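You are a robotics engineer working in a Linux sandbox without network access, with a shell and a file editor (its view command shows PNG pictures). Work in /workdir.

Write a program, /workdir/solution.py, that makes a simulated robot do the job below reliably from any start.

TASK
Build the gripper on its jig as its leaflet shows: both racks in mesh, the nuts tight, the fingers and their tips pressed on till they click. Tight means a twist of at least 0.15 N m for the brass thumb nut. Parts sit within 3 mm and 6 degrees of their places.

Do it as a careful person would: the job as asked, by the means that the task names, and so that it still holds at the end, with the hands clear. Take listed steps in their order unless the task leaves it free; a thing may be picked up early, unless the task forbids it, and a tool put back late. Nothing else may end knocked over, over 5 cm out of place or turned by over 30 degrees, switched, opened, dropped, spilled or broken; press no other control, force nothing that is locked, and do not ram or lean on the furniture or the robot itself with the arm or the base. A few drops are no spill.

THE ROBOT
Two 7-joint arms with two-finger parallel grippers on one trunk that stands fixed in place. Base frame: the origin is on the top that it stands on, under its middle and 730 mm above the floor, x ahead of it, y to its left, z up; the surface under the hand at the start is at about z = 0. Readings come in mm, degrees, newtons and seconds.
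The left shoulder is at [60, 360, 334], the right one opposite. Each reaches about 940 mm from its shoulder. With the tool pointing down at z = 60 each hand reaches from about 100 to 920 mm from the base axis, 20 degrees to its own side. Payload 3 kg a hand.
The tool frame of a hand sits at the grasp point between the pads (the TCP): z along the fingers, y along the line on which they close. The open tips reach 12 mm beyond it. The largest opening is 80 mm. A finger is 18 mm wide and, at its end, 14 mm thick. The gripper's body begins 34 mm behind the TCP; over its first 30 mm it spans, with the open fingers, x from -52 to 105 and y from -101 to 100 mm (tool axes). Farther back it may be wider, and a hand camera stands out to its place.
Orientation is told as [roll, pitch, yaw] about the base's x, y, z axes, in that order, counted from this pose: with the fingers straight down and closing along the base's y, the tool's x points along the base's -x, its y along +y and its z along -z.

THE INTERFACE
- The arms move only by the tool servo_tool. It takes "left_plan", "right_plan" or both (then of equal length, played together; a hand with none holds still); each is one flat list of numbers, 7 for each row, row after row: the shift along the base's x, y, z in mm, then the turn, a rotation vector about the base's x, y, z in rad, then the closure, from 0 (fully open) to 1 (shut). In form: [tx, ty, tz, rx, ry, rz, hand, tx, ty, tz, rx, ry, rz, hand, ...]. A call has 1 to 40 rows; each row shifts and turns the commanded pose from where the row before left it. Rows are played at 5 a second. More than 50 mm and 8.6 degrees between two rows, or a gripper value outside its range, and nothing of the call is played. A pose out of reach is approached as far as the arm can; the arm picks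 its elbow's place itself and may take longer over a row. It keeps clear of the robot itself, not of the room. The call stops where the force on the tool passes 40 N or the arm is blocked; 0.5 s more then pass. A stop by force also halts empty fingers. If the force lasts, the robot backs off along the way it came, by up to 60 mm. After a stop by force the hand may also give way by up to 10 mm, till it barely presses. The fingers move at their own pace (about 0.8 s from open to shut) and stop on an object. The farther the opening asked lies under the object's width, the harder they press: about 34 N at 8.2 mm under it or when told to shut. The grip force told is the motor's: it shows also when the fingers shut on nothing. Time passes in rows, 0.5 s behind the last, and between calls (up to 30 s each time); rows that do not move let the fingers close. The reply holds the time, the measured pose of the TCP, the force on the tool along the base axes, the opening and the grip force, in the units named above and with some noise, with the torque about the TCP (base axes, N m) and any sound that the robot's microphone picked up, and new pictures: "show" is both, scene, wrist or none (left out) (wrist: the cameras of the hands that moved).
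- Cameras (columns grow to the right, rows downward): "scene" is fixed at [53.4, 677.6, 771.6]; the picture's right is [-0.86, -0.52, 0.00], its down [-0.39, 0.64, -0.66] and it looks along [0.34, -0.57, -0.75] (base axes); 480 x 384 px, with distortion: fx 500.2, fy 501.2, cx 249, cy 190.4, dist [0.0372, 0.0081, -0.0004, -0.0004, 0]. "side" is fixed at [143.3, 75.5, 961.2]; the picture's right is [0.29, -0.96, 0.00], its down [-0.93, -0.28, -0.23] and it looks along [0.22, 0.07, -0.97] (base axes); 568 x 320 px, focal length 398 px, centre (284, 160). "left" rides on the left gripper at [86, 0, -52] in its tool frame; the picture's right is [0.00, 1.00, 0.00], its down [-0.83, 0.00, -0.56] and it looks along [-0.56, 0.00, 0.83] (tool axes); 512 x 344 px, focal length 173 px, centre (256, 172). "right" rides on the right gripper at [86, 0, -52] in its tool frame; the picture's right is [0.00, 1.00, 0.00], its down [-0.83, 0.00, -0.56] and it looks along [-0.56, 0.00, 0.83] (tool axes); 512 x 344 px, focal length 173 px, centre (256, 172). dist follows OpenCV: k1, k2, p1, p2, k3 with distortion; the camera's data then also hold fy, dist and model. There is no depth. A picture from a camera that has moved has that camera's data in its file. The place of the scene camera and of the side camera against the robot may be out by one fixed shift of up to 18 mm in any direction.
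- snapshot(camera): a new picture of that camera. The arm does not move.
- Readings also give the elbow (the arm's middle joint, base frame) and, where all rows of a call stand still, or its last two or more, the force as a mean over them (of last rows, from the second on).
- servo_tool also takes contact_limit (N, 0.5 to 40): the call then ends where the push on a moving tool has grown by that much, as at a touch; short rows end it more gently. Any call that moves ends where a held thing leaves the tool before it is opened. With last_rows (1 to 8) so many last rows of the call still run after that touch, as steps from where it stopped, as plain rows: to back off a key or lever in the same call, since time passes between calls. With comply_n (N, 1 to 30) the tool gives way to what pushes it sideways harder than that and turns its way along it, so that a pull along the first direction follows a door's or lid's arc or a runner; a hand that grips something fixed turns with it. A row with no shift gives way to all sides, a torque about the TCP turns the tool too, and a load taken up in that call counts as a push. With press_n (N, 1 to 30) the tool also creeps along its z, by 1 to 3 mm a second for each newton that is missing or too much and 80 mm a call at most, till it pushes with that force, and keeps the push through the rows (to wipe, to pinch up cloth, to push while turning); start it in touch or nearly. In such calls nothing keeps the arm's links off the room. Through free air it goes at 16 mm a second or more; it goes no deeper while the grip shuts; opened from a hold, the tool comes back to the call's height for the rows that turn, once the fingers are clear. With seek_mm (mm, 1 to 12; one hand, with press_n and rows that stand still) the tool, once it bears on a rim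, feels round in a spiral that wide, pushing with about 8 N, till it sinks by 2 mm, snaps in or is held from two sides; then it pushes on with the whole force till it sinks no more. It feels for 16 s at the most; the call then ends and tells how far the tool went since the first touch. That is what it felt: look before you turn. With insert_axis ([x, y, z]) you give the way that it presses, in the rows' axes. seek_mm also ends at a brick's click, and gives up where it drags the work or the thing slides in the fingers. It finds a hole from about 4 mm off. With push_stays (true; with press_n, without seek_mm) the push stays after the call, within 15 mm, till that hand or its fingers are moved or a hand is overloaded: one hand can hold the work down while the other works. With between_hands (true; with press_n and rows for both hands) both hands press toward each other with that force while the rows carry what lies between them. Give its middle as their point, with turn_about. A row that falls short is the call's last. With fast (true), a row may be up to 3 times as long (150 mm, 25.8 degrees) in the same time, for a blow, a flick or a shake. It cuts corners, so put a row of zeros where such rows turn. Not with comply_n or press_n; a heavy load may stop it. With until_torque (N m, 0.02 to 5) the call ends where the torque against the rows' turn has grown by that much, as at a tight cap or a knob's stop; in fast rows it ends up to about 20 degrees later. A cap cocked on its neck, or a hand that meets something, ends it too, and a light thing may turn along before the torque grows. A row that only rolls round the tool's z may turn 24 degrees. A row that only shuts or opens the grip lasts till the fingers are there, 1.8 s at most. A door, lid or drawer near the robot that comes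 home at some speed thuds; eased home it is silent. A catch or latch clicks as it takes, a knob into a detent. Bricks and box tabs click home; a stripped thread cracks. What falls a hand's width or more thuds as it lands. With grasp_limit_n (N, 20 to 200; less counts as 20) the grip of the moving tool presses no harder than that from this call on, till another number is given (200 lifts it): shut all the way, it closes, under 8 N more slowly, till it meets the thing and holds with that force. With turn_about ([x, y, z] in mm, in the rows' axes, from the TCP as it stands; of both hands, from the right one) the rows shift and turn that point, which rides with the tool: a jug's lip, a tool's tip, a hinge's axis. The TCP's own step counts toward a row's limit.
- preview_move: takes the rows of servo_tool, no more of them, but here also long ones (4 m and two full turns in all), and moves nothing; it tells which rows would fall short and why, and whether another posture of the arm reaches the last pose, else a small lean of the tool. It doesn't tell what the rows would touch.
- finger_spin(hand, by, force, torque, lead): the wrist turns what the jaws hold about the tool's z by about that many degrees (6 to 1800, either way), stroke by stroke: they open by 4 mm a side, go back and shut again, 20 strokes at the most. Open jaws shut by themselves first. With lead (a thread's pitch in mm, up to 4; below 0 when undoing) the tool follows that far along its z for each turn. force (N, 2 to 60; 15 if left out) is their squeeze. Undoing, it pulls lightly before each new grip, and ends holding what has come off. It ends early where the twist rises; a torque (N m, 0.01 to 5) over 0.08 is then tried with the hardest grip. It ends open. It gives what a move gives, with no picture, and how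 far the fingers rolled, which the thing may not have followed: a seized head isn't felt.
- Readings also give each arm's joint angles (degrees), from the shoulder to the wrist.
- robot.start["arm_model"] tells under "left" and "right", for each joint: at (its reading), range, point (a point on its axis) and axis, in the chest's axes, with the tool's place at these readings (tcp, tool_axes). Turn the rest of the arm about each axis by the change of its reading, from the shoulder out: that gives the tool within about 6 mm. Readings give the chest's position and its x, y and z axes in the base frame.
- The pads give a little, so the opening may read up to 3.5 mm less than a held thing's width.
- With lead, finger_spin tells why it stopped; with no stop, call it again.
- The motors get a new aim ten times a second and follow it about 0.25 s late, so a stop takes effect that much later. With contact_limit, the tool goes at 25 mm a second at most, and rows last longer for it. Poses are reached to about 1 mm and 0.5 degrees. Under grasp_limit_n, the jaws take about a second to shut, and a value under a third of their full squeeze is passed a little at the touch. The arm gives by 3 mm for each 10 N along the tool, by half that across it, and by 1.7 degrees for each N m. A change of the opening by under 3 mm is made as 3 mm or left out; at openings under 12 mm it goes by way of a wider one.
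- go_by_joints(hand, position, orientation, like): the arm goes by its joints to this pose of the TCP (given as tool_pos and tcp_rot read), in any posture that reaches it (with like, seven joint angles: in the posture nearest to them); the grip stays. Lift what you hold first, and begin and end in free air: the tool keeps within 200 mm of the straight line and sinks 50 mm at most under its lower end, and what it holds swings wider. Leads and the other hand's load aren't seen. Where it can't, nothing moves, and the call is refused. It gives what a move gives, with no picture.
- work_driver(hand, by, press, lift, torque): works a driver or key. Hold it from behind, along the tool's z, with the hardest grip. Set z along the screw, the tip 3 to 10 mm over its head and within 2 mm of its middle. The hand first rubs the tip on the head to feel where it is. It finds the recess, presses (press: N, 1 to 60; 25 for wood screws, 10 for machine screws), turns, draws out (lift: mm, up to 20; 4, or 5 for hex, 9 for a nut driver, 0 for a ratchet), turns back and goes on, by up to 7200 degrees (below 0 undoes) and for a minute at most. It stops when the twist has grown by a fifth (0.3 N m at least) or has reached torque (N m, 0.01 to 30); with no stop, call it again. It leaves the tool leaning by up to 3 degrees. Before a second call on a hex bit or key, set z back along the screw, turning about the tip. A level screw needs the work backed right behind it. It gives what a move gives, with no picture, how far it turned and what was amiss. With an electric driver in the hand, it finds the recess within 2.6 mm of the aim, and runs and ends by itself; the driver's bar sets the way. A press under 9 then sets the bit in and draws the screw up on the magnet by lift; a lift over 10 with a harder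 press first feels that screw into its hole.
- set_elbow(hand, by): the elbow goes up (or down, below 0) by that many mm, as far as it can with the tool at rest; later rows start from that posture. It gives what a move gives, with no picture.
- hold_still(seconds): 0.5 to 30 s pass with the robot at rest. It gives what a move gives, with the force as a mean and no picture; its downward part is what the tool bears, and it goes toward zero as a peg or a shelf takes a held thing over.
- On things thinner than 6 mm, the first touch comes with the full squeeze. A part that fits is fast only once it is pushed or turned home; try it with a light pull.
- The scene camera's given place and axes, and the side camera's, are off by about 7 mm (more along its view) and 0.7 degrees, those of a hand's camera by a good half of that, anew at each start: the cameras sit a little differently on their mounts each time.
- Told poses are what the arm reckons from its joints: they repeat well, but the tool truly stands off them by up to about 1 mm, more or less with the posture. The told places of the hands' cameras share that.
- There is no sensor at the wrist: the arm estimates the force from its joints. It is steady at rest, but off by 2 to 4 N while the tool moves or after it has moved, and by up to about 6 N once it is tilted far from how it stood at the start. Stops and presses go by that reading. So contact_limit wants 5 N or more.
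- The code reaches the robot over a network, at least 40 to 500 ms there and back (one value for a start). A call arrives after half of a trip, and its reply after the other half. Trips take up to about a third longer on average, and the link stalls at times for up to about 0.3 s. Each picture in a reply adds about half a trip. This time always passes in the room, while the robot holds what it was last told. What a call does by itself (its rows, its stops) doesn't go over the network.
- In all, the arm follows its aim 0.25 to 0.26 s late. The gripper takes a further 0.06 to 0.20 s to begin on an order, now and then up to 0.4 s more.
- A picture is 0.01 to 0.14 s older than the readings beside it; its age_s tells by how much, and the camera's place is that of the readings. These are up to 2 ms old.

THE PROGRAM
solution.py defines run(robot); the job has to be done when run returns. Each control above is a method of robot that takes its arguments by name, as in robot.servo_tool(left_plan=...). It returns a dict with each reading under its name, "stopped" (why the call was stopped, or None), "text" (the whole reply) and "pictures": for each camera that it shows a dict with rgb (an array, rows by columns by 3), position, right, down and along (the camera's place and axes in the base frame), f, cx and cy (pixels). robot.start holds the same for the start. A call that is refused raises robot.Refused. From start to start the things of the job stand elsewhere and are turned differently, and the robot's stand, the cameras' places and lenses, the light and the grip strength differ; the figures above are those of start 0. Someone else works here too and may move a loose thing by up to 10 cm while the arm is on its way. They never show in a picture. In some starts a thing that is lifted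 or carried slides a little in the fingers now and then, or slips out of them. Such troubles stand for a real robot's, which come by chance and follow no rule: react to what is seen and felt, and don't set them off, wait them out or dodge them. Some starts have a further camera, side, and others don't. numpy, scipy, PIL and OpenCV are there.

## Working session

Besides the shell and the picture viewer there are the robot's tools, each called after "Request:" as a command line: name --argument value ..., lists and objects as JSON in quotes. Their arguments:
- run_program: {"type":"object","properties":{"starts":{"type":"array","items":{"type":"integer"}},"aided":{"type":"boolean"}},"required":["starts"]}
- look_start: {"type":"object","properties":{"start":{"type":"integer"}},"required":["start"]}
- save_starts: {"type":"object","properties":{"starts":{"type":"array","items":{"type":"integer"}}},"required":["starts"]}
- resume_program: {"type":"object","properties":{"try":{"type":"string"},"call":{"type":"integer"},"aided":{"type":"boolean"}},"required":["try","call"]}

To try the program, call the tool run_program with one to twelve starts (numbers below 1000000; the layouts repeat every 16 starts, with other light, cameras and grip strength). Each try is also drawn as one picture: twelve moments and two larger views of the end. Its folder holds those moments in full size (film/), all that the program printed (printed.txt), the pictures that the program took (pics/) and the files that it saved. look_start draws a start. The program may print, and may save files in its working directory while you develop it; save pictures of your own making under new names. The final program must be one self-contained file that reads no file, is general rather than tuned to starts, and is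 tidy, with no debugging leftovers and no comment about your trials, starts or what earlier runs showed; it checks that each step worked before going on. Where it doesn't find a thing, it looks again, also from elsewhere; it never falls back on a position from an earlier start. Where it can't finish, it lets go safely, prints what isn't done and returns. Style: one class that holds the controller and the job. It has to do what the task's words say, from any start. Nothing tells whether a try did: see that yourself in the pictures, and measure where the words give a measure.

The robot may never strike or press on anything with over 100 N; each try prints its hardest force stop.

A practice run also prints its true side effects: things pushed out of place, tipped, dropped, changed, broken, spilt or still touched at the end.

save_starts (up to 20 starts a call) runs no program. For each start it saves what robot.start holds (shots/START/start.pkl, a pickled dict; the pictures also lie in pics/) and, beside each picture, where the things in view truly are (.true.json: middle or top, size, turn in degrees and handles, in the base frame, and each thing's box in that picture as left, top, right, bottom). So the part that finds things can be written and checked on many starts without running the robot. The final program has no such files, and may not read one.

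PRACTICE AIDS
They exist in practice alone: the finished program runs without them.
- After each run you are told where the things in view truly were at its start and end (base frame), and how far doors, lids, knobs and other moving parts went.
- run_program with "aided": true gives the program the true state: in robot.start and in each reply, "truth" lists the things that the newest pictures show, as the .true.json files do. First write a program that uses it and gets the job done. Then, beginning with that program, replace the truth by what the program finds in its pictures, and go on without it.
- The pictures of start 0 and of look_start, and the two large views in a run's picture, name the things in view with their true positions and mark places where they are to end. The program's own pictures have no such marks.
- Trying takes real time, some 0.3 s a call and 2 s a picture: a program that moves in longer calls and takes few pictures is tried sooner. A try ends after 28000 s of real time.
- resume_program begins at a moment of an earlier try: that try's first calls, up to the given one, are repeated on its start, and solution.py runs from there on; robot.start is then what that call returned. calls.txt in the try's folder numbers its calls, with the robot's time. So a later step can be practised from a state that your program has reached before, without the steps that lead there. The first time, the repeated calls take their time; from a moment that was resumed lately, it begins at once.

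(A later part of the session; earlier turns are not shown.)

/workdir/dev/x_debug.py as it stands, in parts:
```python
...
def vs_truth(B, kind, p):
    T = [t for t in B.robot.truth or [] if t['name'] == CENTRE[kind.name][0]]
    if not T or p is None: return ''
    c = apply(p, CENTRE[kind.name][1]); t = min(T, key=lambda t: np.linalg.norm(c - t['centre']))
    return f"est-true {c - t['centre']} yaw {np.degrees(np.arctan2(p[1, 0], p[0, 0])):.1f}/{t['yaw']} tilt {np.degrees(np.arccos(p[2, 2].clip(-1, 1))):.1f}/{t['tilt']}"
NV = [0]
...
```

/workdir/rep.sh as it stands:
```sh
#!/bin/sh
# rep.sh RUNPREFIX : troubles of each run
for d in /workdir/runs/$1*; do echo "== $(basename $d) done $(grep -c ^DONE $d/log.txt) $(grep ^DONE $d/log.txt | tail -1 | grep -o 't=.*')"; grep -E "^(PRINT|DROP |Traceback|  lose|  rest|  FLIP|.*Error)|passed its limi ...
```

Request:
run_program --starts '[95,96,97,98,99,100,101,102,103,104,105,106]' --aided true

```text
start 95: the program ran to its end; ended at 1822 s after 1064 calls; force stops 0; side effects: none; picture: runs/044_start95/film.png
truly, at the start (base frame, mm): gear motor middle [257.0, 70.0, 32.0], turned -174.0 degrees; motor housing middle [475.0, 407.0, 18.0], turned 135.0 degrees; rack guide middle [310.0, 421.0, 7.0], turned 64.0 degrees; brass pinion middle [268.0, 243.0, 12.0], turned -4.0 degrees; slotted cover middle [482.0, 5.0, 15.0], turned -90.0 degrees; toothed rack middle [347.0, 315.0, 16.0], turned -8.0 degrees; toothed rack middle [271.0, 194.0, 16.0], turned 152.0 degrees; brass thumb nut middle [427.0, 280.0, 8.0], turned 136.0 degrees; gripper finger middle [242.0, 127.0, 6.0], turned 161.0 degrees; rubber fingertip middle [147.0, 0.0, 8.0], turned 103.0 degrees; brass thumb nut middle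 [512.0, 141.0, 8.0], turned 163.0 degrees; gripper finger middle [361.0, 21.0, 6.0], turned 107.0 degrees; rubber fingertip middle [241.0, -16.0, 8.0], turned -19.0 degrees; gripper leaflet middle [646.0, 175.0, 133.0], turned -90.0 degrees; idler wheel middle [487.0, -230.0, 6.0], turned -90.0 degrees; motor bridge middle [367.0, -215.0, 5.0], turned -90.0 degrees
truly, at the end (base frame, mm): gear motor middle [397.0, 175.0, 52.0], turned -153.0 degrees; motor housing middle [396.0, 175.0, 44.0], turned -90.0 degrees; rack guide middle [396.0, 175.0, 68.0], turned -90.0 degrees; brass pinion middle [396.0, 174.0, 77.0], turned 134.0 degrees; slotted cover middle [396.0, 175.0, 78.0], turned 90.0 degrees; toothed rack middle [409.0, 159.0, 81.0], turned 90.0 degrees; toothed rack middle [383.0, 188.0, 81.0], turned -89.0 degrees; brass thumb nut middle [430.0, 175.0, 89.0], turned -161.0 degrees; gripper finger middle [393.0, 209.0, 115.0], turned -89.0 degrees; rubber fingertip middle [392.0, 144.0, 141.0], turned -90.0 degrees; brass thumb nut middle [364.0, 175.0, 89.0], turned -23.0 degrees; gripper finger middle [400.0, 139.0, 116.0], turned 90.0 degrees; rubber fingertip middle [401.0, 204.0, 141.0], turned 90.0 degrees; turntable base middle [407.0, -495.0, 48.0], turned -90.0 degrees; black knurled nut middle [257.0, -545.0, 8.0], turned -90.0 degrees; black knurled nut middle [257.0, -490.0, 8.0], turned -90.0 degrees
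truly, parts that move: top grey drawer unit drawer slides from 0 (shut) to 455 (open) mm: 0 at the start, 0 to 0 on the way, 0 at the end
The gripper is built.

start 96: the program ran to its end; ended at 1781 s after 1117 calls; force stops 2, the hardest at 40 N; side effects: none; picture: runs/044_start96/film.png
truly, at the start (base frame, mm): gear motor middle [509.0, 129.0, 32.0], turned 24.0 degrees; motor housing middle [273.0, 350.0, 18.0], turned -82.0 degrees; rack guide middle [162.0, 117.0, 7.0], turned -133.0 degrees; brass pinion middle [270.0, 248.0, 12.0], turned -47.0 degrees; slotted cover middle [482.0, 5.0, 15.0], turned -90.0 degrees; toothed rack middle [516.0, 220.0, 16.0], turned -78.0 degrees; toothed rack middle [373.0, 314.0, 16.0], turned -1.0 degrees; brass thumb nut middle [362.0, -5.0, 8.0], turned 179.0 degrees; gripper finger middle [297.0, 68.0, 6.0], turned 14.0 degrees; rubber fingertip middle [370.0, -58.0, 8.0], turned -63.0 degrees; brass thumb nut middle [314.0, -14.0, 8.0], turned 165.0 degrees; gripper finger middle [399.0, 55.0, 6.0], turned -86.0 degrees; rubber fingertip middle [300.0, 161.0, 8.0], turned -19.0 degrees; gripper leaflet middle [646.0, 175.0, 133.0], turned -90.0 degrees; idler wheel middle [487.0, -230.0, 6.0], turned -90.0 degrees; motor bridge middle [367.0, -215.0, 5.0], turned -90.0 degrees
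truly, at the end (base frame, mm): gear motor middle [397.0, 175.0, 52.0], turned 166.0 degrees; motor housing middle [396.0, 174.0, 43.0], turned -90.0 degrees; rack guide middle [397.0, 175.0, 68.0], turned 91.0 degrees; brass pinion middle [397.0, 174.0, 77.0], turned 89.0 degrees; slotted cover middle [396.0, 175.0, 78.0], turned 91.0 degrees; toothed rack middle [410.0, 159.0, 81.0], turned 91.0 degrees; toothed rack middle [383.0, 189.0, 81.0], turned -89.0 degrees; brass thumb nut middle [364.0, 175.0, 89.0], turned 174.0 degrees; gripper finger middle [400.0, 139.0, 115.0], turned 91.0 degrees; rubber fingertip middle [392.0, 143.0, 141.0], turned -90.0 degrees; brass thumb nut middle [430.0, 175.0, 89.0], turned 155.0 degrees; gripper finger middle [392.0, 210.0, 115.0], turned -89.0 degrees; rubber fingertip middle [399.0, 205.0, 141.0], turned 91.0 degrees; turntable base middle [407.0, -495.0, 48.0], turned -90.0 degrees; black knurled nut middle [257.0, -545.0, 8.0], turned -90.0 degrees; black knurled nut middle [257.0, -490.0, 8.0], turned -90.0 degrees
Trying again: the rack has slid in the fingers.
The gripper is built.

start 97: the program ran to its end; ended at 2024 s after 1376 calls; force stops 0; side effects: none; picture: runs/044_start97/film.png
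truly, at the start (base frame, mm): gear motor middle [503.0, 241.0, 32.0], turned 110.0 degrees; motor housing middle [275.0, 130.0, 18.0], turned -159.0 degrees; rack guide middle [301.0, 281.0, 7.0], turned -103.0 degrees; brass pinion middle [503.0, 58.0, 12.0], turned -168.0 degrees; slotted cover middle [482.0, -45.0, 15.0], turned -90.0 degrees; toothed rack middle [133.0, 195.0, 16.0], turned -145.0 degrees; toothed rack middle [226.0, -133.0, 16.0], turned -17.0 degrees; brass thumb nut middle [222.0, 389.0, 8.0], turned 88.0 degrees; gripper finger middle [171.0, -56.0, 6.0], turned 1.0 degrees; rubber fingertip middle [180.0, 134.0, 8.0], turned -145.0 degrees; brass thumb nut middle [171.0, 14.0, 8.0], turned 180.0 degrees; gripper finger middle [264.0, 3.0, 6.0], turned 31.0 degrees; rubber fingertip middle [114.0, 88.0, 8.0], turned 132.0 degrees; gripper leaflet middle [642.0, 118.0, 133.0], turned -92.0 degrees; idler wheel middle [487.0, -280.0, 6.0], turned -90.0 degrees; motor bridge middle [367.0, -265.0, 5.0], turned -90.0 degrees
truly, at the end (base frame, mm): gear motor middle [397.0, 125.0, 52.0], turned 127.0 degrees; motor housing middle [396.0, 125.0, 44.0], turned -89.0 degrees; rack guide middle [397.0, 125.0, 68.0], turned -90.0 degrees; brass pinion middle [397.0, 125.0, 77.0], turned -159.0 degrees; slotted cover middle [396.0, 125.0, 78.0], turned -90.0 degrees; toothed rack middle [383.0, 139.0, 81.0], turned -90.0 degrees; toothed rack middle [410.0, 110.0, 81.0], turned 90.0 degrees; brass thumb nut middle [430.0, 125.0, 89.0], turned 152.0 degrees; gripper finger middle [400.0, 90.0, 115.0], turned 90.0 degrees; rubber fingertip middle [392.0, 94.0, 141.0], turned -90.0 degrees; brass thumb nut middle [364.0, 125.0, 89.0], turned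 33.0 degrees; gripper finger middle [391.0, 159.0, 116.0], turned -90.0 degrees; rubber fingertip middle [398.0, 155.0, 142.0], turned 90.0 degrees; turntable base middle [407.0, -545.0, 48.0], turned -90.0 degrees; black knurled nut middle [257.0, -540.0, 8.0], turned -90.0 degrees; drive roller middle [257.0, -485.0, 7.0], turned -90.0 degrees
truly, parts that move: top grey drawer unit drawer slides from 0 (shut) to 455 (open) mm: 0 at the start, 0 to 0 on the way, 0 at the end
Trying again: the finger slipped out of the fingers.
Trying again: the finger slipped out of the fingers.
The gripper is built.

start 98: the program ran to its end; ended at 1584 s after 903 calls; force stops 0; side effects: none; picture: runs/044_start98/film.png
truly, at the start (base frame, mm): gear motor middle [258.0, 208.0, 32.0], turned 55.0 degrees; motor housing middle [499.0, 365.0, 18.0], turned -75.0 degrees; rack guide middle [369.0, 242.0, 7.0], turned 59.0 degrees; brass pinion middle [505.0, 211.0, 12.0], turned -128.0 degrees; slotted cover middle [482.0, -95.0, 15.0], turned -90.0 degrees; toothed rack middle [230.0, 28.0, 16.0], turned 166.0 degrees; toothed rack middle [380.0, -231.0, 16.0], turned -114.0 degrees; brass thumb nut middle [503.0, 90.0, 8.0], turned -33.0 degrees; gripper finger middle [165.0, -53.0, 6.0], turned -96.0 degrees; rubber fingertip middle [291.0, 69.0, 8.0], turned -120.0 degrees; brass thumb nut middle [213.0, 183.0, 8.0], turned -170.0 degrees; gripper finger middle [313.0, -109.0, 6.0], turned 163.0 degrees; rubber fingertip middle [158.0, 20.0, 8.0], turned 129.0 degrees; gripper leaflet middle [644.0, 87.0, 133.0], turned -91.0 degrees; idler wheel middle [487.0, -330.0, 6.0], turned -90.0 degrees
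truly, at the end (base frame, mm): gear motor middle [396.0, 75.0, 52.0], turned 129.0 degrees; motor housing middle [396.0, 74.0, 44.0], turned -90.0 degrees; rack guide middle [397.0, 75.0, 68.0], turned -90.0 degrees; brass pinion middle [396.0, 75.0, 77.0], turned -159.0 degrees; slotted cover middle [396.0, 74.0, 78.0], turned 90.0 degrees; toothed rack middle [409.0, 59.0, 81.0], turned 90.0 degrees; toothed rack middle [383.0, 89.0, 81.0], turned -90.0 degrees; brass thumb nut middle [430.0, 75.0, 89.0], turned -136.0 degrees; gripper finger middle [400.0, 38.0, 115.0], turned 91.0 degrees; rubber fingertip middle [400.0, 105.0, 141.0], turned 90.0 degrees; brass thumb nut middle [364.0, 75.0, 89.0], turned -147.0 degrees; gripper finger middle [392.0, 110.0, 115.0], turned -90.0 degrees; rubber fingertip middle [392.0, 43.0, 141.0], turned -90.0 degrees; turntable base middle [407.0, -595.0, 48.0], turned -90.0 degrees; drive roller middle [257.0, -535.0, 7.0], turned -90.0 degrees; speed knob middle [252.0, -480.0, 8.0], turned -90.0 degrees
The gripper is built.

start 99: the program ran to its end; ended at 1401 s after 874 calls; force stops 0; side effects: none; picture: runs/044_start99/film.png
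truly, at the start (base frame, mm): gear motor middle [441.0, 263.0, 32.0], turned 42.0 degrees; motor housing middle [464.0, 335.0, 18.0], turned 68.0 degrees; rack guide middle [224.0, 318.0, 7.0], turned -157.0 degrees; brass pinion middle [474.0, 188.0, 12.0], turned -123.0 degrees; slotted cover middle [482.0, -45.0, 15.0], turned -90.0 degrees; toothed rack middle [209.0, 50.0, 16.0], turned -41.0 degrees; toothed rack middle [241.0, -143.0, 16.0], turned 152.0 degrees; brass thumb nut middle [376.0, 308.0, 8.0], turned -80.0 degrees; gripper finger middle [323.0, -96.0, 6.0], turned 53.0 degrees; rubber fingertip middle [235.0, 118.0, 8.0], turned 90.0 degrees; brass thumb nut middle [433.0, -182.0, 8.0], turned 68.0 degrees; gripper finger middle [328.0, 60.0, 6.0], turned -67.0 degrees; rubber fingertip middle [232.0, -37.0, 8.0], turned -83.0 degrees; gripper leaflet middle [646.0, 125.0, 133.0], turned -90.0 degrees; idler wheel middle [487.0, -280.0, 6.0], turned -90.0 degrees; can motor middle [507.0, -360.0, 20.0], turned -90.0 degrees
truly, at the end (base frame, mm): gear motor middle [397.0, 125.0, 52.0], turned 81.0 degrees; motor housing middle [396.0, 124.0, 44.0], turned 90.0 degrees; rack guide middle [396.0, 125.0, 68.0], turned 90.0 degrees; brass pinion middle [396.0, 125.0, 77.0], turned -89.0 degrees; slotted cover middle [396.0, 124.0, 78.0], turned 90.0 degrees; toothed rack middle [409.0, 110.0, 81.0], turned 90.0 degrees; toothed rack middle [383.0, 140.0, 81.0], turned -90.0 degrees; brass thumb nut middle [364.0, 125.0, 89.0], turned -87.0 degrees; gripper finger middle [400.0, 89.0, 115.0], turned 90.0 degrees; rubber fingertip middle [401.0, 156.0, 141.0], turned 90.0 degrees; brass thumb nut middle [430.0, 125.0, 89.0], turned 24.0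 degrees; gripper finger middle [393.0, 161.0, 115.0], turned -89.0 degrees; rubber fingertip middle [392.0, 94.0, 141.0], turned -89.0 degrees; turntable base middle [407.0, -545.0, 48.0], turned -90.0 degrees; black knurled nut middle [257.0, -540.0, 8.0], turned -90.0 degrees; drive roller middle [257.0, -485.0, 7.0], turned -90.0 degrees
Trying again: the tip has slid in the fingers.
The gripper is built.

start 100: the program ran to its end; ended at 1530 s after 947 calls; force stops 0; side effects: none; picture: runs/044_start100/film.png
truly, at the start (base frame, mm): gear motor middle [385.0, 220.0, 32.0], turned 108.0 degrees; motor housing middle [236.0, 236.0, 18.0], turned -170.0 degrees; rack guide middle [109.0, 181.0, 7.0], turned -76.0 degrees; brass pinion middle [309.0, 244.0, 12.0], turned 149.0 degrees; slotted cover middle [432.0, -95.0, 15.0], turned -90.0 degrees; toothed rack middle [331.0, 337.0, 16.0], turned 176.0 degrees; toothed rack middle [442.0, 178.0, 16.0], turned 70.0 degrees; brass thumb nut middle [206.0, -162.0, 8.0], turned 157.0 degrees; gripper finger middle [226.0, 133.0, 6.0], turned -145.0 degrees; rubber fingertip middle [352.0, -182.0, 8.0], turned -32.0 degrees; brass thumb nut middle [434.0, -182.0, 8.0], turned 24.0 degrees; gripper finger middle [181.0, 11.0, 6.0], turned -139.0 degrees; rubber fingertip middle [217.0, -53.0, 8.0], turned 142.0 degrees; gripper leaflet middle [596.0, 75.0, 133.0], turned -90.0 degrees; idler wheel middle [437.0, -330.0, 6.0], turned -90.0 degrees
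truly, at the end (base frame, mm): gear motor middle [347.0, 75.0, 52.0], turned 98.0 degrees; motor housing middle [347.0, 75.0, 43.0], turned -89.0 degrees; rack guide middle [346.0, 75.0, 68.0], turned -89.0 degrees; brass pinion middle [347.0, 75.0, 77.0], turned -129.0 degrees; slotted cover middle [346.0, 74.0, 78.0], turned 90.0 degrees; toothed rack middle [333.0, 91.0, 81.0], turned -89.0 degrees; toothed rack middle [360.0, 59.0, 81.0], turned 90.0 degrees; brass thumb nut middle [314.0, 75.0, 89.0], turned -142.0 degrees; gripper finger middle [350.0, 39.0, 115.0], turned 90.0 degrees; rubber fingertip middle [351.0, 107.0, 141.0], turned 90.0 degrees; brass thumb nut middle [380.0, 75.0, 89.0], turned 58.0 degrees; gripper finger middle [343.0, 111.0, 115.0], turned -89.0 degrees; rubber fingertip middle [342.0, 44.0, 141.0], turned -90.0 degrees; turntable base middle [357.0, -595.0, 48.0], turned -90.0 degrees; turntable leaflet middle [596.0, -595.0, 133.0], turned -90.0 degrees; drum wheel middle [372.0, -400.0, 11.0], turned -90.0 degrees
Trying again: the arm was stopped on its way.
The gripper is built.

start 101: the program ran to its end; ended at 1963 s after 1099 calls; force stops 1, the hardest at 50 N; side effects: none; picture: runs/044_start101/film.png
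truly, at the start (base frame, mm): gear motor middle [362.0, 255.0, 32.0], turned 136.0 degrees; motor housing middle [502.0, 408.0, 18.0], turned 63.0 degrees; rack guide middle [221.0, 247.0, 7.0], turned 162.0 degrees; brass pinion middle [95.0, 48.0, 12.0], turned -18.0 degrees; slotted cover middle [482.0, -45.0, 15.0], turned -90.0 degrees; toothed rack middle [484.0, 164.0, 16.0], turned 33.0 degrees; toothed rack middle [90.0, -22.0, 16.0], turned -174.0 degrees; brass thumb nut middle [225.0, -8.0, 8.0], turned 53.0 degrees; gripper finger middle [309.0, -189.0, 6.0], turned -15.0 degrees; rubber fingertip middle [205.0, 49.0, 8.0], turned -129.0 degrees; brass thumb nut middle [397.0, 358.0, 8.0], turned -144.0 degrees; gripper finger middle [394.0, -119.0, 6.0], turned -91.0 degrees; rubber fingertip middle [301.0, 86.0, 8.0], turned 153.0 degrees; gripper leaflet middle [646.0, 125.0, 133.0], turned -90.0 degrees; idler wheel middle [487.0, -280.0, 6.0], turned -90.0 degrees; motor bridge middle [367.0, -265.0, 5.0], turned -90.0 degrees
truly, at the end (base frame, mm): gear motor middle [397.0, 125.0, 52.0], turned -152.0 degrees; motor housing middle [396.0, 124.0, 43.0], turned -90.0 degrees; rack guide middle [397.0, 125.0, 68.0], turned 91.0 degrees; brass pinion middle [397.0, 125.0, 77.0], turned 52.0 degrees; slotted cover middle [396.0, 125.0, 78.0], turned 91.0 degrees; toothed rack middle [410.0, 109.0, 81.0], turned 90.0 degrees; toothed rack middle [383.0, 140.0, 81.0], turned -89.0 degrees; brass thumb nut middle [430.0, 125.0, 89.0], turned -167.0 degrees; gripper finger middle [392.0, 160.0, 115.0], turned -89.0 degrees; rubber fingertip middle [400.0, 156.0, 142.0], turned 90.0 degrees; brass thumb nut middle [364.0, 125.0, 89.0], turned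 -146.0 degrees; gripper finger middle [400.0, 89.0, 115.0], turned 90.0 degrees; rubber fingertip middle [392.0, 94.0, 141.0], turned -90.0 degrees; turntable base middle [407.0, -545.0, 48.0], turned -90.0 degrees; black knurled nut middle [257.0, -540.0, 8.0], turned -90.0 degrees; drive roller middle [257.0, -485.0, 7.0], turned -90.0 degrees
Trying again: the pinion has slid in the fingers.
Trying again: the tip wasn't gripped well.
Trying again: a tip is not where it was.
Trying again: the tip can't be taken as it seems to lie.
The gripper is built.

start 102: the program ran to its end; ended at 1749 s after 1154 calls; force stops 0; side effects: none; picture: runs/044_start102/film.png
truly, at the start (base frame, mm): gear motor middle [141.0, 240.0, 32.0], turned 67.0 degrees; motor housing middle [378.0, 382.0, 18.0], turned -101.0 degrees; rack guide middle [365.0, 265.0, 7.0], turned 37.0 degrees; brass pinion middle [284.0, 160.0, 12.0], turned 88.0 degrees; slotted cover middle [388.0, -80.0, 3.0], turned -76.0 degrees; toothed rack middle [210.0, 313.0, 16.0], turned -169.0 degrees; toothed rack middle [393.0, 32.0, 16.0], turned 138.0 degrees; brass thumb nut middle [290.0, 42.0, 8.0], turned -117.0 degrees; gripper finger middle [467.0, 168.0, 9.0], turned 133.0 degrees; rubber fingertip middle [246.0, -67.0, 8.0], turned 121.0 degrees; brass thumb nut middle [230.0, -113.0, 8.0], turned 32.0 degrees; gripper finger middle [141.0, 93.0, 6.0], turned 47.0 degrees; rubber fingertip middle [493.0, -181.0, 8.0], turned -124.0 degrees; idler wheel middle [487.0, -280.0, 6.0], turned -90.0 degrees; gripper leaflet middle [643.0, 144.0, 133.0], turned -90.0 degrees; can motor middle [507.0, -360.0, 20.0], turned -90.0 degrees
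truly, at the end (base frame, mm): gear motor middle [397.0, 125.0, 52.0], turned -37.0 degrees; motor housing middle [396.0, 124.0, 43.0], turned -90.0 degrees; rack guide middle [396.0, 125.0, 68.0], turned -90.0 degrees; brass pinion middle [397.0, 125.0, 77.0], turned 100.0 degrees; slotted cover middle [396.0, 125.0, 78.0], turned -89.0 degrees; toothed rack middle [409.0, 111.0, 81.0], turned 91.0 degrees; toothed rack middle [383.0, 140.0, 81.0], turned -89.0 degrees; brass thumb nut middle [430.0, 125.0, 89.0], turned -174.0 degrees; gripper finger middle [392.0, 160.0, 115.0], turned -89.0 degrees; rubber fingertip middle [392.0, 95.0, 141.0], turned -90.0 degrees; brass thumb nut middle [364.0, 125.0, 89.0], turned -78.0 degrees; gripper finger middle [400.0, 90.0, 115.0], turned 90.0 degrees; rubber fingertip middle [400.0, 156.0, 142.0], turned 90.0 degrees; turntable base middle [407.0, -545.0, 48.0], turned -90.0 degrees; black knurled nut middle [257.0, -540.0, 8.0], turned -90.0 degrees; drive roller middle [257.0, -485.0, 7.0], turned -90.0 degrees
Trying again: a finger is not where it was.
The gripper is built.

start 103: the program ran to its end; ended at 1912 s after 1159 calls; force stops 0; side effects: none; picture: runs/044_start103/film.png
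truly, at the start (base frame, mm): gear motor middle [458.0, 302.0, 32.0], turned -159.0 degrees; motor housing middle [444.0, 392.0, 18.0], turned -14.0 degrees; rack guide middle [148.0, 37.0, 7.0], turned 71.0 degrees; brass pinion middle [136.0, 222.0, 12.0], turned -44.0 degrees; slotted cover middle [432.0, 5.0, 15.0], turned -90.0 degrees; toothed rack middle [265.0, 407.0, 16.0], turned 158.0 degrees; toothed rack middle [168.0, -112.0, 16.0], turned -153.0 degrees; brass thumb nut middle [365.0, 389.0, 8.0], turned 31.0 degrees; gripper finger middle [199.0, 231.0, 6.0], turned -177.0 degrees; rubber fingertip middle [106.0, 160.0, 8.0], turned 9.0 degrees; brass thumb nut middle [452.0, 116.0, 8.0], turned 21.0 degrees; gripper finger middle [349.0, 70.0, 6.0], turned 67.0 degrees; rubber fingertip middle [331.0, 318.0, 8.0], turned -172.0 degrees; gripper leaflet middle [596.0, 175.0, 133.0], turned -90.0 degrees
truly, at the end (base frame, mm): gear motor middle [347.0, 175.0, 52.0], turned 13.0 degrees; motor housing middle [347.0, 175.0, 44.0], turned -90.0 degrees; rack guide middle [347.0, 175.0, 68.0], turned -90.0 degrees; brass pinion middle [347.0, 175.0, 77.0], turned -50.0 degrees; slotted cover middle [346.0, 174.0, 78.0], turned 90.0 degrees; toothed rack middle [333.0, 190.0, 81.0], turned -90.0 degrees; toothed rack middle [360.0, 161.0, 81.0], turned 90.0 degrees; brass thumb nut middle [314.0, 175.0, 89.0], turned 164.0 degrees; gripper finger middle [350.0, 141.0, 115.0], turned 90.0 degrees; rubber fingertip middle [350.0, 206.0, 141.0], turned 90.0 degrees; brass thumb nut middle [380.0, 175.0, 89.0], turned 154.0 degrees; gripper finger middle [343.0, 211.0, 116.0], turned -90.0 degrees; rubber fingertip middle [342.0, 145.0, 141.0],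 turned -91.0 degrees; turntable base middle [357.0, -495.0, 48.0], turned -90.0 degrees; turntable leaflet middle [596.0, -495.0, 133.0], turned -90.0 degrees; ball post middle [293.0, -680.0, 30.0], turned -90.0 degrees
truly, parts that move: top grey drawer unit drawer slides from 0 (shut) to 455 (open) mm: 0 at the start, 0 to 0 on the way, 0 at the end
The gripper is built.

start 104: the program ran to its end; ended at 2172 s after 1204 calls; force stops 0; side effects: none; picture: runs/044_start104/film.png
truly, at the start (base frame, mm): gear motor middle [393.0, -43.0, 32.0], turned 19.0 degrees; motor housing middle [461.0, 331.0, 18.0], turned 77.0 degrees; rack guide middle [343.0, 311.0, 7.0], turned -101.0 degrees; brass pinion middle [197.0, 284.0, 12.0], turned -131.0 degrees; slotted cover middle [482.0, -45.0, 15.0], turned -90.0 degrees; toothed rack middle [298.0, 425.0, 16.0], turned -49.0 degrees; toothed rack middle [316.0, 151.0, 16.0], turned -39.0 degrees; brass thumb nut middle [505.0, 120.0, 8.0], turned -95.0 degrees; gripper finger middle [425.0, -159.0, 6.0], turned -73.0 degrees; rubber fingertip middle [124.0, -95.0, 8.0], turned 67.0 degrees; brass thumb nut middle [135.0, 44.0, 8.0], turned 136.0 degrees; gripper finger middle [310.0, -4.0, 6.0], turned 7.0 degrees; rubber fingertip middle [403.0, 24.0, 8.0], turned 172.0 degrees; gripper leaflet middle [638.0, 139.0, 133.0], turned -91.0 degrees; idler wheel middle [487.0, -280.0, 6.0], turned -90.0 degrees; motor bridge middle [367.0, -265.0, 5.0], turned -90.0 degrees
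truly, at the end (base frame, mm): gear motor middle [397.0, 125.0, 52.0], turned 10.0 degrees; motor housing middle [397.0, 125.0, 44.0], turned 89.0 degrees; rack guide middle [397.0, 125.0, 68.0], turned -91.0 degrees; brass pinion middle [397.0, 124.0, 77.0], turned 29.0 degrees; slotted cover middle [397.0, 124.0, 78.0], turned -90.0 degrees; toothed rack middle [410.0, 110.0, 81.0], turned 90.0 degrees; toothed rack middle [384.0, 139.0, 81.0], turned -90.0 degrees; brass thumb nut middle [430.0, 125.0, 89.0], turned -60.0 degrees; gripper finger middle [393.0, 159.0, 116.0], turned -90.0 degrees; rubber fingertip middle [400.0, 154.0, 142.0], turned 90.0 degrees; brass thumb nut middle [364.0, 125.0, 89.0], turned -8.0 degrees; gripper finger middle [400.0, 90.0, 115.0], turned 90.0 degrees; rubber fingertip middle [392.0, 94.0, 141.0], turned -90.0 degrees; turntable base middle [407.0, -545.0, 48.0], turned -90.0 degrees; black knurled nut middle [257.0, -540.0, 8.0], turned -90.0 degrees; drive roller middle [257.0, -485.0, 7.0], turned -90.0 degrees
truly, parts that move: top grey drawer unit drawer slides from 0 (shut) to 455 (open) mm: 0 at the start, 0 to 0 on the way, 0 at the end
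Trying again: the tip has slid in the fingers.
The gripper is built.

start 105: the program ran to its end; ended at 2298 s after 1284 calls; force stops 1, the hardest at 40 N; side effects: none; picture: runs/044_start105/film.png
truly, at the start (base frame, mm): gear motor middle [300.0, 270.0, 32.0], turned 98.0 degrees; motor housing middle [447.0, 582.0, 18.0], turned -2.0 degrees; rack guide middle [131.0, 489.0, 7.0], turned 114.0 degrees; brass pinion middle [511.0, 322.0, 12.0], turned 20.0 degrees; slotted cover middle [409.0, 110.0, 3.0], turned -67.0 degrees; toothed rack middle [451.0, 451.0, 16.0], turned -153.0 degrees; toothed rack middle [239.0, 130.0, 16.0], turned -154.0 degrees; brass thumb nut middle [212.0, 309.0, 8.0], turned -53.0 degrees; gripper finger middle [266.0, 511.0, 6.0], turned 71.0 degrees; rubber fingertip middle [354.0, 488.0, 8.0], turned 100.0 degrees; brass thumb nut middle [230.0, 351.0, 8.0], turned -165.0 degrees; gripper finger middle [303.0, 410.0, 6.0], turned 73.0 degrees; rubber fingertip middle [418.0, 213.0, 8.0], turned 25.0 degrees; idler wheel middle [487.0, -80.0, 6.0], turned -90.0 degrees; gripper leaflet middle [644.0, 300.0, 133.0], turned -92.0 degrees; can motor middle [507.0, -160.0, 20.0], turned -90.0 degrees
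truly, at the end (base frame, mm): gear motor middle [397.0, 325.0, 52.0], turned 68.0 degrees; motor housing middle [396.0, 324.0, 44.0], turned -90.0 degrees; rack guide middle [398.0, 325.0, 68.0], turned -89.0 degrees; brass pinion middle [397.0, 324.0, 77.0], turned -168.0 degrees; slotted cover middle [396.0, 325.0, 78.0], turned -89.0 degrees; toothed rack middle [383.0, 341.0, 81.0], turned -89.0 degrees; toothed rack middle [411.0, 309.0, 81.0], turned 91.0 degrees; brass thumb nut middle [364.0, 325.0, 89.0], turned 7.0 degrees; gripper finger middle [401.0, 288.0, 115.0], turned 90.0 degrees; rubber fingertip middle [397.0, 356.0, 142.0], turned 90.0 degrees; brass thumb nut middle [430.0, 325.0, 89.0], turned -42.0 degrees; gripper finger middle [390.0, 361.0, 116.0], turned -90.0 degrees; rubber fingertip middle [393.0, 293.0, 141.0], turned -89.0 degrees; ball post middle [343.0, -530.0, 30.0], turned -90.0 degrees; marker peg middle [291.0, -530.0, 28.0], turned -90.0 degrees; ball post middle [343.0, -580.0, 30.0], turned -90.0 degrees
Trying again: no place to set the nut down.
Trying again: no place to set the nut down.
Trying again: the fingers met something over the finger.
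The gripper is built.

start 106: the program ran to its end; ended at 1932 s after 1195 calls; force stops 0; side effects: none; picture: runs/044_start106/film.png
truly, at the start (base frame, mm): gear motor middle [176.0, 268.0, 32.0], turned 98.0 degrees; motor housing middle [426.0, 300.0, 18.0], turned -152.0 degrees; rack guide middle [274.0, 186.0, 7.0], turned -174.0 degrees; brass pinion middle [362.0, -176.0, 12.0], turned 147.0 degrees; slotted cover middle [400.0, -47.0, 3.0], turned -88.0 degrees; toothed rack middle [400.0, 420.0, 16.0], turned 60.0 degrees; toothed rack middle [276.0, 86.0, 16.0], turned -85.0 degrees; brass thumb nut middle [311.0, 354.0, 8.0], turned 123.0 degrees; gripper finger middle [112.0, 129.0, 6.0], turned -79.0 degrees; rubber fingertip middle [215.0, 60.0, 8.0], turned -10.0 degrees; brass thumb nut middle [162.0, 212.0, 8.0], turned 26.0 degrees; gripper finger middle [426.0, -191.0, 6.0], turned 66.0 degrees; rubber fingertip middle [261.0, -48.0, 8.0], turned 86.0 degrees; gripper leaflet middle [644.0, 147.0, 133.0], turned -91.0 degrees; idler wheel middle [487.0, -280.0, 6.0], turned -90.0 degrees; motor bridge middle [367.0, -265.0, 5.0], turned -90.0 degrees
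truly, at the end (base frame, mm): gear motor middle [397.0, 124.0, 52.0], turned -70.0 degrees; motor housing middle [397.0, 125.0, 44.0], turned -90.0 degrees; rack guide middle [397.0, 125.0, 68.0], turned 90.0 degrees; brass pinion middle [397.0, 124.0, 77.0], turned 102.0 degrees; slotted cover middle [396.0, 124.0, 78.0], turned -90.0 degrees; toothed rack middle [410.0, 110.0, 81.0], turned 90.0 degrees; toothed rack middle [384.0, 138.0, 81.0], turned -89.0 degrees; brass thumb nut middle [364.0, 125.0, 89.0], turned 90.0 degrees; gripper finger middle [400.0, 89.0, 115.0], turned 90.0 degrees; rubber fingertip middle [400.0, 154.0, 141.0], turned 89.0 degrees; brass thumb nut middle [430.0, 125.0, 89.0], turned -79.0 degrees; gripper finger middle [392.0, 159.0, 115.0], turned -89.0 degrees; rubber fingertip middle [392.0, 94.0, 141.0], turned -90.0 degrees; turntable base middle [407.0, -545.0, 48.0], turned -90.0 degrees; black knurled nut middle [257.0, -540.0, 8.0], turned -90.0 degrees; drive roller middle [257.0, -485.0, 7.0], turned -90.0 degrees
Trying again: the tip wasn't gripped well.
Trying again: a tip is not where it was.
Trying again: the tip can't be taken as it seems to lie.
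The gripper is built.
```

```bash
cd /workdir; N=14 W=150 ./rep.sh 044; grep -h "^centre" runs/044*/log.txt | sed 's/array//g; s/est-true//g; s/  */ /g' | cut -c1-230
```

```text
== 044_start100 done 13 t=1442.7 cpu=118
 #275 z 90.0 F [-0.5, -0.7, -1.0] w 22.1 | right hand out of reach, approached as far as the arm can: row 21 (row 21: the arm would meet the other arm
 the arm was stopped on its way. v54 0.69
PRINT The gripper is built. v127 0.57
== 044_start101 done 13 t=1873.0 cpu=161
 the pinion has slid in the fingers. v46 0.31
 #475 z 102.1 F [-0.7, -0.4, 2.2] w 27.2 | stopped in row 7: the force on the tool passed its limit at 50 N (the readings are from after the stop)
 the tip wasn't gripped well. v114 0.38 0.0 18.9
 lose tip [292. 91. 8.] from jig [-105. -34.]
 a tip is not where it was. v116 0.1
 rest tip [266. 182. 7.] [-1. 0. -0.] est-true [-0.9 1.4 -1.1] yaw 90.5/157.0 tilt 90.0/90 v124
 lose tip [266. 182. 7.] from jig [-131. 56.]
 the tip can't be taken as it seems to lie. v124 0.2
 rest tip [266. 182. 7.] [-1. 0. 0.] est-true [-0.9 1.7 -0.8] yaw 61.2/157.0 tilt 90.0/90 v132
PRINT The gripper is built. v159 0.55
== 044_start102 done 13 t=1628.5 cpu=161
 take True 0 ROUGH lean 15.0 w 34.2 spot [] #60
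 lose finger [274. -0. 12.] from jig [-122. -126.]
 rest finger [281. -16. 13.] [-1. 0. -0.2] est-true [-0.4 0.4 0.9] yaw -177.5/3.0 tilt 101.9/103 v23
 lose finger [298. 280. 0.] from jig [-99. 156.]
 a finger is not where it was. v102 0.17
 rest finger [288. 277. 10.] [ 1. 0. -0.] est-true [-0.4 -0.8 1.1] yaw -143.9/36.0 tilt 90.6/91 v110
 FLIPPED [17.4, 64.0, 60.2, 109.6, -100.0, 54.2, 94.8]
PRINT The gripper is built. v154 0.57
== 044_start103 done 13 t=1883.8 cpu=168
 FLIPPED [46.1, 13.7, 30.9, 156.6, 127.8, 1.2, 18.7]
PRINT The gripper is built. v132 0.66
== 044_start104 done 13 t=2027.0 cpu=188
 the tip has slid in the fingers. v123 0.32
PRINT The gripper is built. v150 0.48
== 044_start105 done 13 t=2151.0 cpu=130
 #499 z 101.7 F [-1.1, -0.3, 0.2] w 26.8 | stopped in row 6: the force on the tool passed its limit at 40 N (the readings are from after the stop)
 no place to set the nut down. v84 0.91
 #704 z 100.7 F [-1.3, -1.0, -0.6] w 18.9 | right hand out of reach, approached as far as the arm can: row 3 (row 3: the arm would meet the other arm;
 FLIPPED [-1.7, 82.0, 76.9, 123.4, -90.2, 74.6, -74.5]
 the fingers met something over the finger. v92 0.93
PRINT The gripper is built. v137 0.66
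== 044_start106 done 13 t=1904.6 cpu=128
 the tip wasn't gripped well. v119 0.78 0.0 19.4
 lose tip [247. 53. 8.] from jig [-151. -72.]
 a tip is not where it was. v120 0.07
 rest tip [310. 101. 9.] [-1. 0. 0.] est-true [ 0.3 -0.7 0.6] yaw -25.2/123.0 tilt 90.0/90 v128
 lose tip [310. 101. 9.] from jig [-88. -23.]
 the tip can't be taken as it seems to lie. v128 0.22
 rest tip [310. 101. 9.] [-1. 0. 0.] est-true [ 0.3 -0.7 0.6] yaw -23.3/123.0 tilt 90.0/90 v136
PRINT The gripper is built. v149 0.63
== 044_start95 done 13 t=1582.0 cpu=167
PRINT The gripper is built. v141 0.37
== 044_start96 done 13 t=1680.4 cpu=126
 lose tip [310. 157. 7.] from jig [-87. -18.]
 rest tip [228. 209. 6.] [-1. -0. 0.] est-true [ 0.3 0.2 -1.7] yaw 88.1/-18.0 tilt 90.0/90 v47
 the rack has slid in the fingers. v64 0.6
 #591 z 101.2 F [0.3, 0.0, 0.6] w 26.9 | stopped in row 6: the force on the tool passed its limit at 40 N (the readings are from after the stop)
 #601 z 101.7 F [0.6, 0.5, 0.2] w 26.9 | stopped in row 7: the force on the tool passed its limit at 40 N (the readings are from after the stop)
PRINT The gripper is built. v146 0.62
== 044_start97 done 13 t=2001.5 cpu=187
 FLIPPED [27.2, 12.6, 21.0, 154.8, 152.0, 8.3, 6.0]
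 lose finger [314. 246. 103.] from jig [-83. 121.]
 the finger slipped out of the fingers. v94 0.87
 rest finger [315. 251. 26.] [ 0. 1. -0.] est-true [0.2 0.3 0.4] yaw 14.4/-166.0 tilt 91.0/91 v102
 lose finger [372. -49. 40.] from jig [ -25. -174.]
 the finger slipped out of the fingers. v106 0.82
 rest finger [407. -40. 10.] [ 1. 0. -0.] est-true [0.6 0.6 1. ] yaw -43.0/137.0 tilt 90.6/91 v114
 take True 1 ROUGH lean 30.0 w 30.6 spot [] #1210
 lose tip [247. 114. 8.] from jig [-150. -11.]
 rest tip [247. 115. 9.] [-1. -0. -0.] est-true [-0.2 0.7 0.5] yaw -31.3/-90.0 tilt 90.0/90 v153
PRINT The gripper is built. v168 0.56
== 044_start98 done 13 t=1558.8 cpu=120
 FLIPPED [-88.2, 77.4, 77.9, 140.5, -90.8, 72.4, -114.1]
PRINT The gripper is built. v123 0.65
== 044_start99 done 13 t=1379.3 cpu=113
 the tip has slid in the fingers. v112 0.49
PRINT The gripper is built. v120 0.36
centre False v123 #916 [(([-8.1, -0.7, 0.3, -3.1, -0. , 0.1]), ' [-0.3 -3.7 -0.7] yaw 89.9/90.0 tilt 3.8/4'), (([-8.6, -0. , 0.2, -3.8, 0.3, 0.1]), ' [ 0.9 9.4 -1.2] yaw -90.1/-89.0 tilt 3.2/4')]
centre False v125 #935 [(([-4.3, -0.7, 0.3, -3. , 0.2, -0.2]), ' [-0.1 -3.1 -0.7] yaw 89.6/90.0 tilt 3.7/4'), (([-1. , -0. , 0.2, -4.2, 0.3, 0.1]), ' [ 1.1 1.6 -1.3] yaw -90.1/-89.0 tilt 3.5/4')]
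centre True v127 #943 [(([-0.3, -0.6, 0.3, -2.9, -0. , -0.1]), ' [-0.3 0.8 -0.4] yaw 89.8/90.0 tilt 3.6/4'), (([-0.9, 0.4, 0.2, -4.3, 0.2, 0.2]), ' [ 1.4 1.4 -0.9] yaw -90.0/-89.0 tilt 3.6/4')]
centre False v155 #1068 [(([-6.7, -1. , 0.3, -3.1, -0.2, 0.1]), ' [-0.3 -3.7 -1.1] yaw 90.3/90.0 tilt 3.7/4'), (([-10.4, 0. , 0.1, -3.5, -0.1, 0.4]), ' [ 0.2 11.8 -1.4] yaw -89.4/-89.0 tilt 3.0/3')]
centre False v157 #1087 [(([-2.5, -0.6, 0.3, -2.8, 0.2, -0.1]), ' [-0.5 -1.6 -1.2] yaw 90.1/90.0 tilt 3.3/4'), (([-0.5, 0. , 0. , -3.1, 0. , 0.5]), ' [ 0.3 1.7 -1.4] yaw -89.3/-89.0 tilt 2.6/3')]
centre True v159 #1095 [(([-0.1, -0.8, 0.3, -3.1, 0.4, -0.1]), ' [-0.4 0.9 -1. ] yaw 90.0/90.0 tilt 3.5/4'), (([-0.4, 0.3, 0.1, -3.4, -0.3, 0.5]), ' [ 0.7 1.7 -1.2] yaw -89.3/-89.0 tilt 2.9/3')]
centre False v148 #1102 [(([ 3.3, -0.5, 0.3, -2.9, 0. , -0.1]), ' [-1.3 0.4 1.5] yaw 90.1/90.0 tilt 3.2/4'), (([ 6.8, -0. , 0.2, -4.2, -0.2, 0.3]), ' [-0.1 -3.5 1.1] yaw -89.5/-89.0 tilt 4.0/3')]
centre False v150 #1122 [(([ 3.3, -0.4, 0.3, -3.1, 0.2, -0.1]), ' [-0.2 2.2 1.6] yaw 90.2/91.0 tilt 3.6/3'), (([ 2.7, 0. , 0.1, -3.9, 0.1, 0.3]), ' [0. 0.4 1.2] yaw -89.5/-89.0 tilt 3.4/3')]
centre False v152 #1142 [(([ 0.5, -0.6, 0.2, -2.6, 0. , -0.1]), ' [ 0.1 -0.6 1.6] yaw 90.2/91.0 tilt 3.0/4'), (([ 2.7, 0. , 0.2, -4.3, -0.1, 0.2]), ' [ 0. -1.6 1.2] yaw -89.5/-89.0 tilt 3.9/3')]
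centre True v154 #1150 [(([ 0.5, -0.6, 0.2, -3.1, 0. , -0.1]), ' [ 0. -0.5 1.5] yaw 90.2/91.0 tilt 3.5/4'), (([ 0.7, 0.2, 0. , -3.1, 0.3, 0.2]), ' [-0. 0.6 1. ] yaw -89.5/-89.0 tilt 2.7/3')]
centre True v132 #1155 [(([ 1.4, -0.4, 0.4, -3.5, 0.4, -0.1]), ' [-1.5 -1.3 -0.2] yaw 89.8/90.0 tilt 3.7/4'), (([-0.7, -0.3, 0.3, -3.6, 0.3, 0.2]), ' [-0.3 0.3 -0.3] yaw -89.9/-90.0 tilt 3.5/3')]
centre False v144 #1152 [(([19.4, 0.3, 0.2, -1. , 0.4, -0.1]), ' [ 0.9 18.6 0.2] yaw 89.8/90.0 tilt 1.0/4'), (([16.9, 0.1, 0.1, -2.7, 0.3, -0.2]), ' [ 1.2 -12.5 0. ] yaw -90.3/-90.0 tilt 2.8/2')]
centre False v146 #1172 [(([ 0.3, -0.8, 0.3, -3.6, 0.5, -0. ]), ' [ 1.3 -0.6 0.3] yaw 89.9/90.0 tilt 3.7/4'), (([ 4.3, 0.2, 0.1, -2.5, -0. , -0.1]), ' [ 1.2 -1.9 0.2] yaw -90.2/-90.0 tilt 2.5/2')]
centre False v148 #1192 [(([ 0.7, -0.5, 0.2, -3.4, 0.1, -0.3]), ' [ 1.1 -0.3 0.6] yaw 89.6/90.0 tilt 3.5/4'), (([ 2.3, 0. , 0. , -2.8, 0.2, 0. ]), ' [ 1.2 -1. 0.4] yaw -90.1/-90.0 tilt 2.7/2')]
centre True v150 #1200 [(([ 0.5, -0.5, 0.2, -3.7, 0.3, -0.1]), ' [ 0.9 -0.5 -0. ] yaw 89.8/90.0 tilt 3.8/4'), (([ 1.2, -0. , 0.1, -3. , 0.3, 0.2]), ' [ 1.1 0.1 -0.1] yaw -89.9/-90.0 tilt 3.0/2')]
centre False v131 #1237 [(([-6.3, -0.6, 0.3, -3.1, -0.2, 0.3]), ' [-0.3 -3.3 0. ] yaw 90.5/90.0 tilt 3.1/4'), (([-7.8, -0.3, 0.1, -0.6, 0.1, 0.1]), ' [0.5 6.2 0. ] yaw -89.6/-89.0 tilt 0.6/0')]
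centre False v133 #1253 [(([-3.8, -0.3, 0.3, -2.5, -0.3, -0.1]), ' [-0.5 -4.9 -0.2] yaw 90.0/91.0 tilt 2.7/4'), (([-1.5, -0.1, 0.2, -0.7, 0. , 0.2]), ' [ 0.8 -0.2 -0.2] yaw -89.7/-89.0 tilt 0.6/0')]
centre False v135 #1272 [(([-0.4, -0.4, 0.3, -2.6, -0.2, 0.3]), ' [-0.3 -1.6 -0.1] yaw 90.3/91.0 tilt 2.7/4'), (([-1.5, 0. , 0.2, -0.4, 0.2, 0.3]), ' [ 0.9 -0.2 -0.1] yaw -89.6/-89.0 tilt 0.5/0')]
centre True v137 #1280 [(([-0.6, -0.5, 0.2, -2.8, -0. , 0. ]), ' [-0.3 -1.6 -0.3] yaw 90.1/91.0 tilt 2.8/4'), (([-0.7, -0.1, 0.2, -0.5, 0.1, 0.3]), ' [ 0.9 -0.9 -0.2] yaw -89.7/-89.0 tilt 0.5/0')]
centre True v149 #1191 [(([ 0.3, -0.3, 0.2, -2.7, 0.2, -0.2]), ' [-0.6 -1.6 0.1] yaw 90.0/90.0 tilt 3.4/4'), (([ 1.3, -0.1, 0.1, -3.3, 0.1, 0.1]), ' [-0.7 0. -0.2] yaw -89.7/-89.0 tilt 2.7/3')]
centre False v129 #958 [(([14.7, -0.6, 0.1, -2.8, 0.5, 0.2]), ' [0.4 2.3 0.2] yaw 90.8/90.0 tilt 3.2/4'), (([15.8, 0.2, 0.1, -4. , -0.1, 0. ]), ' [ 1.7 -8.2 -0.1] yaw -89.4/-89.0 tilt 3.5/3')]
centre False v131 #977 [(([11.7, -0.2, 0.1, -1.3, 0.1, -0.2]), ' [1.4 9.1 0.2] yaw 90.3/90.0 tilt 1.3/4'), (([ 7.9, 0.3, 0.1, -3.5, -0. , 0.2]), ' [ 1.5 -4.3 0.1] yaw -89.2/-90.0 tilt 3.5/4')]
centre False v133 #995 [(([ 1.8, -0.8, 0.2, -3.1, -0.1, -0.1]), ' [ 1.4 -0.8 0.4] yaw 90.2/90.0 tilt 3.3/4'), (([ 3.8, 0.4, 0.1, -3.9, 0. , 0.1]), ' [ 1.6 -1.2 0.1] yaw -89.5/-89.0 tilt 3.7/4')]
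centre False v135 #1014 [(([ 1.7, -0.7, 0.3, -3.3, 0.2, -0.3]), ' [ 1.4 -0.8 0.3] yaw 90.3/90.0 tilt 3.4/4'), (([ 2.7, 0.3, 0.1, -4.2, -0. , 0.1]), ' [ 1.5 -1.1 0.1] yaw -89.3/-89.0 tilt 4.1/4')]
centre False v137 #1033 [(([ 1.9, -0.9, 0.3, -3.4, -0.1, -0.3]), ' [ 1.3 -0.7 0.3] yaw 90.2/90.0 tilt 3.7/4'), (([ 2. , 0.4, 0.1, -3.9, 0.1, 0.2]), ' [ 1.5 -0.3 0. ] yaw -89.3/-89.0 tilt 3.7/4')]
centre False v139 #1052 [(([ 1.9, -0.4, 0.3, -2.8, 0.3, -0.3]), ' [1. 1.5 0.4] yaw 90.3/90.0 tilt 3.3/3'), (([ 1.2, 0.2, 0.1, -4.4, 0. , 0.2]), ' [1.4 0.4 0.1] yaw -89.3/-89.0 tilt 3.9/4')]
centre True v141 #1060 [(([-0. , -0.6, 0.3, -2.5, -0. , -0.2]), ' [ 1.7 -0.6 0.3] yaw 90.1/90.0 tilt 3.0/3'), (([ 1.2, 0.2, 0.1, -4.6, -0. , 0.2]), ' [ 1.9 0.5 -0.1] yaw -89.4/-89.0 tilt 4.0/4')]
centre False v142 #1086 [(([-10.9, -0. , 0.1, -3.1, -0.3, -0.2]), ' [ 0.2 -10.2 -1.7] yaw 90.5/91.0 tilt 3.6/4'), (([-9.8, 0.2, 0.3, -2.5, 0.3, 0.1]), ' [ 1.1 6.6 -1.8] yaw -89.3/-89.0 tilt 2.0/2')]
centre False v144 #1105 [(([-0.1, 0.3, 0.1, -3.1, -0.4, 0. ]), ' [-0.2 0.4 -1.8] yaw 90.8/91.0 tilt 3.6/4'), (([-4.2, 0.5, 0.3, -2.2, 0.4, 0. ]), ' [ 1.4 5.7 -1.7] yaw -89.2/-89.0 tilt 1.9/3')]
centre True v146 #1113 [(([ 0.3, -0.5, 0.1, -3.7, -0.6, -0. ]), ' [ 0.2 0.6 -1.2] yaw 90.8/91.0 tilt 4.3/4'), (([ 0.5, 0.2, 0.4, -3. , 0.3, 0. ]), ' [ 1.2 1. -1.1] yaw -89.2/-89.0 tilt 2.5/3')]
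centre True v168 #1372 [(([ 0.6, -0.4, 0.2, -2.6, 0.1, -0. ]), ' [0.1 0.4 1.2] yaw 90.2/90.0 tilt 2.9/4'), (([ 0.5, 0.2, 0.2, -2.1, 0. , 0.1]), ' [0.9 1.5 1.2] yaw -89.7/-90.0 tilt 1.8/1')]
centre True v123 #899 [(([-0.9, -0.4, 0.4, -2.8, 0.3, 0.2]), ' [-0.3 -0.8 1.3] yaw 90.3/90.0 tilt 3.4/4'), (([ 0.5, -0.1, 0.3, -4.1, -0.3, 0.1]), ' [-0.1 0.9 1.1] yaw -89.8/-90.0 tilt 3.5/3')]
centre True v120 #870 [(([ 0.2, -0.1, 0.2, -2.6, 0.1, -0.1]), ' [0.7 0.2 0.5] yaw 90.1/90.0 tilt 3.2/4'), (([-0.7, -0.1, 0.2, -4.6, 0.1, 0.1]), ' [1.2 2. 0.3] yaw -89.7/-90.0 tilt 4.0/4')]
```

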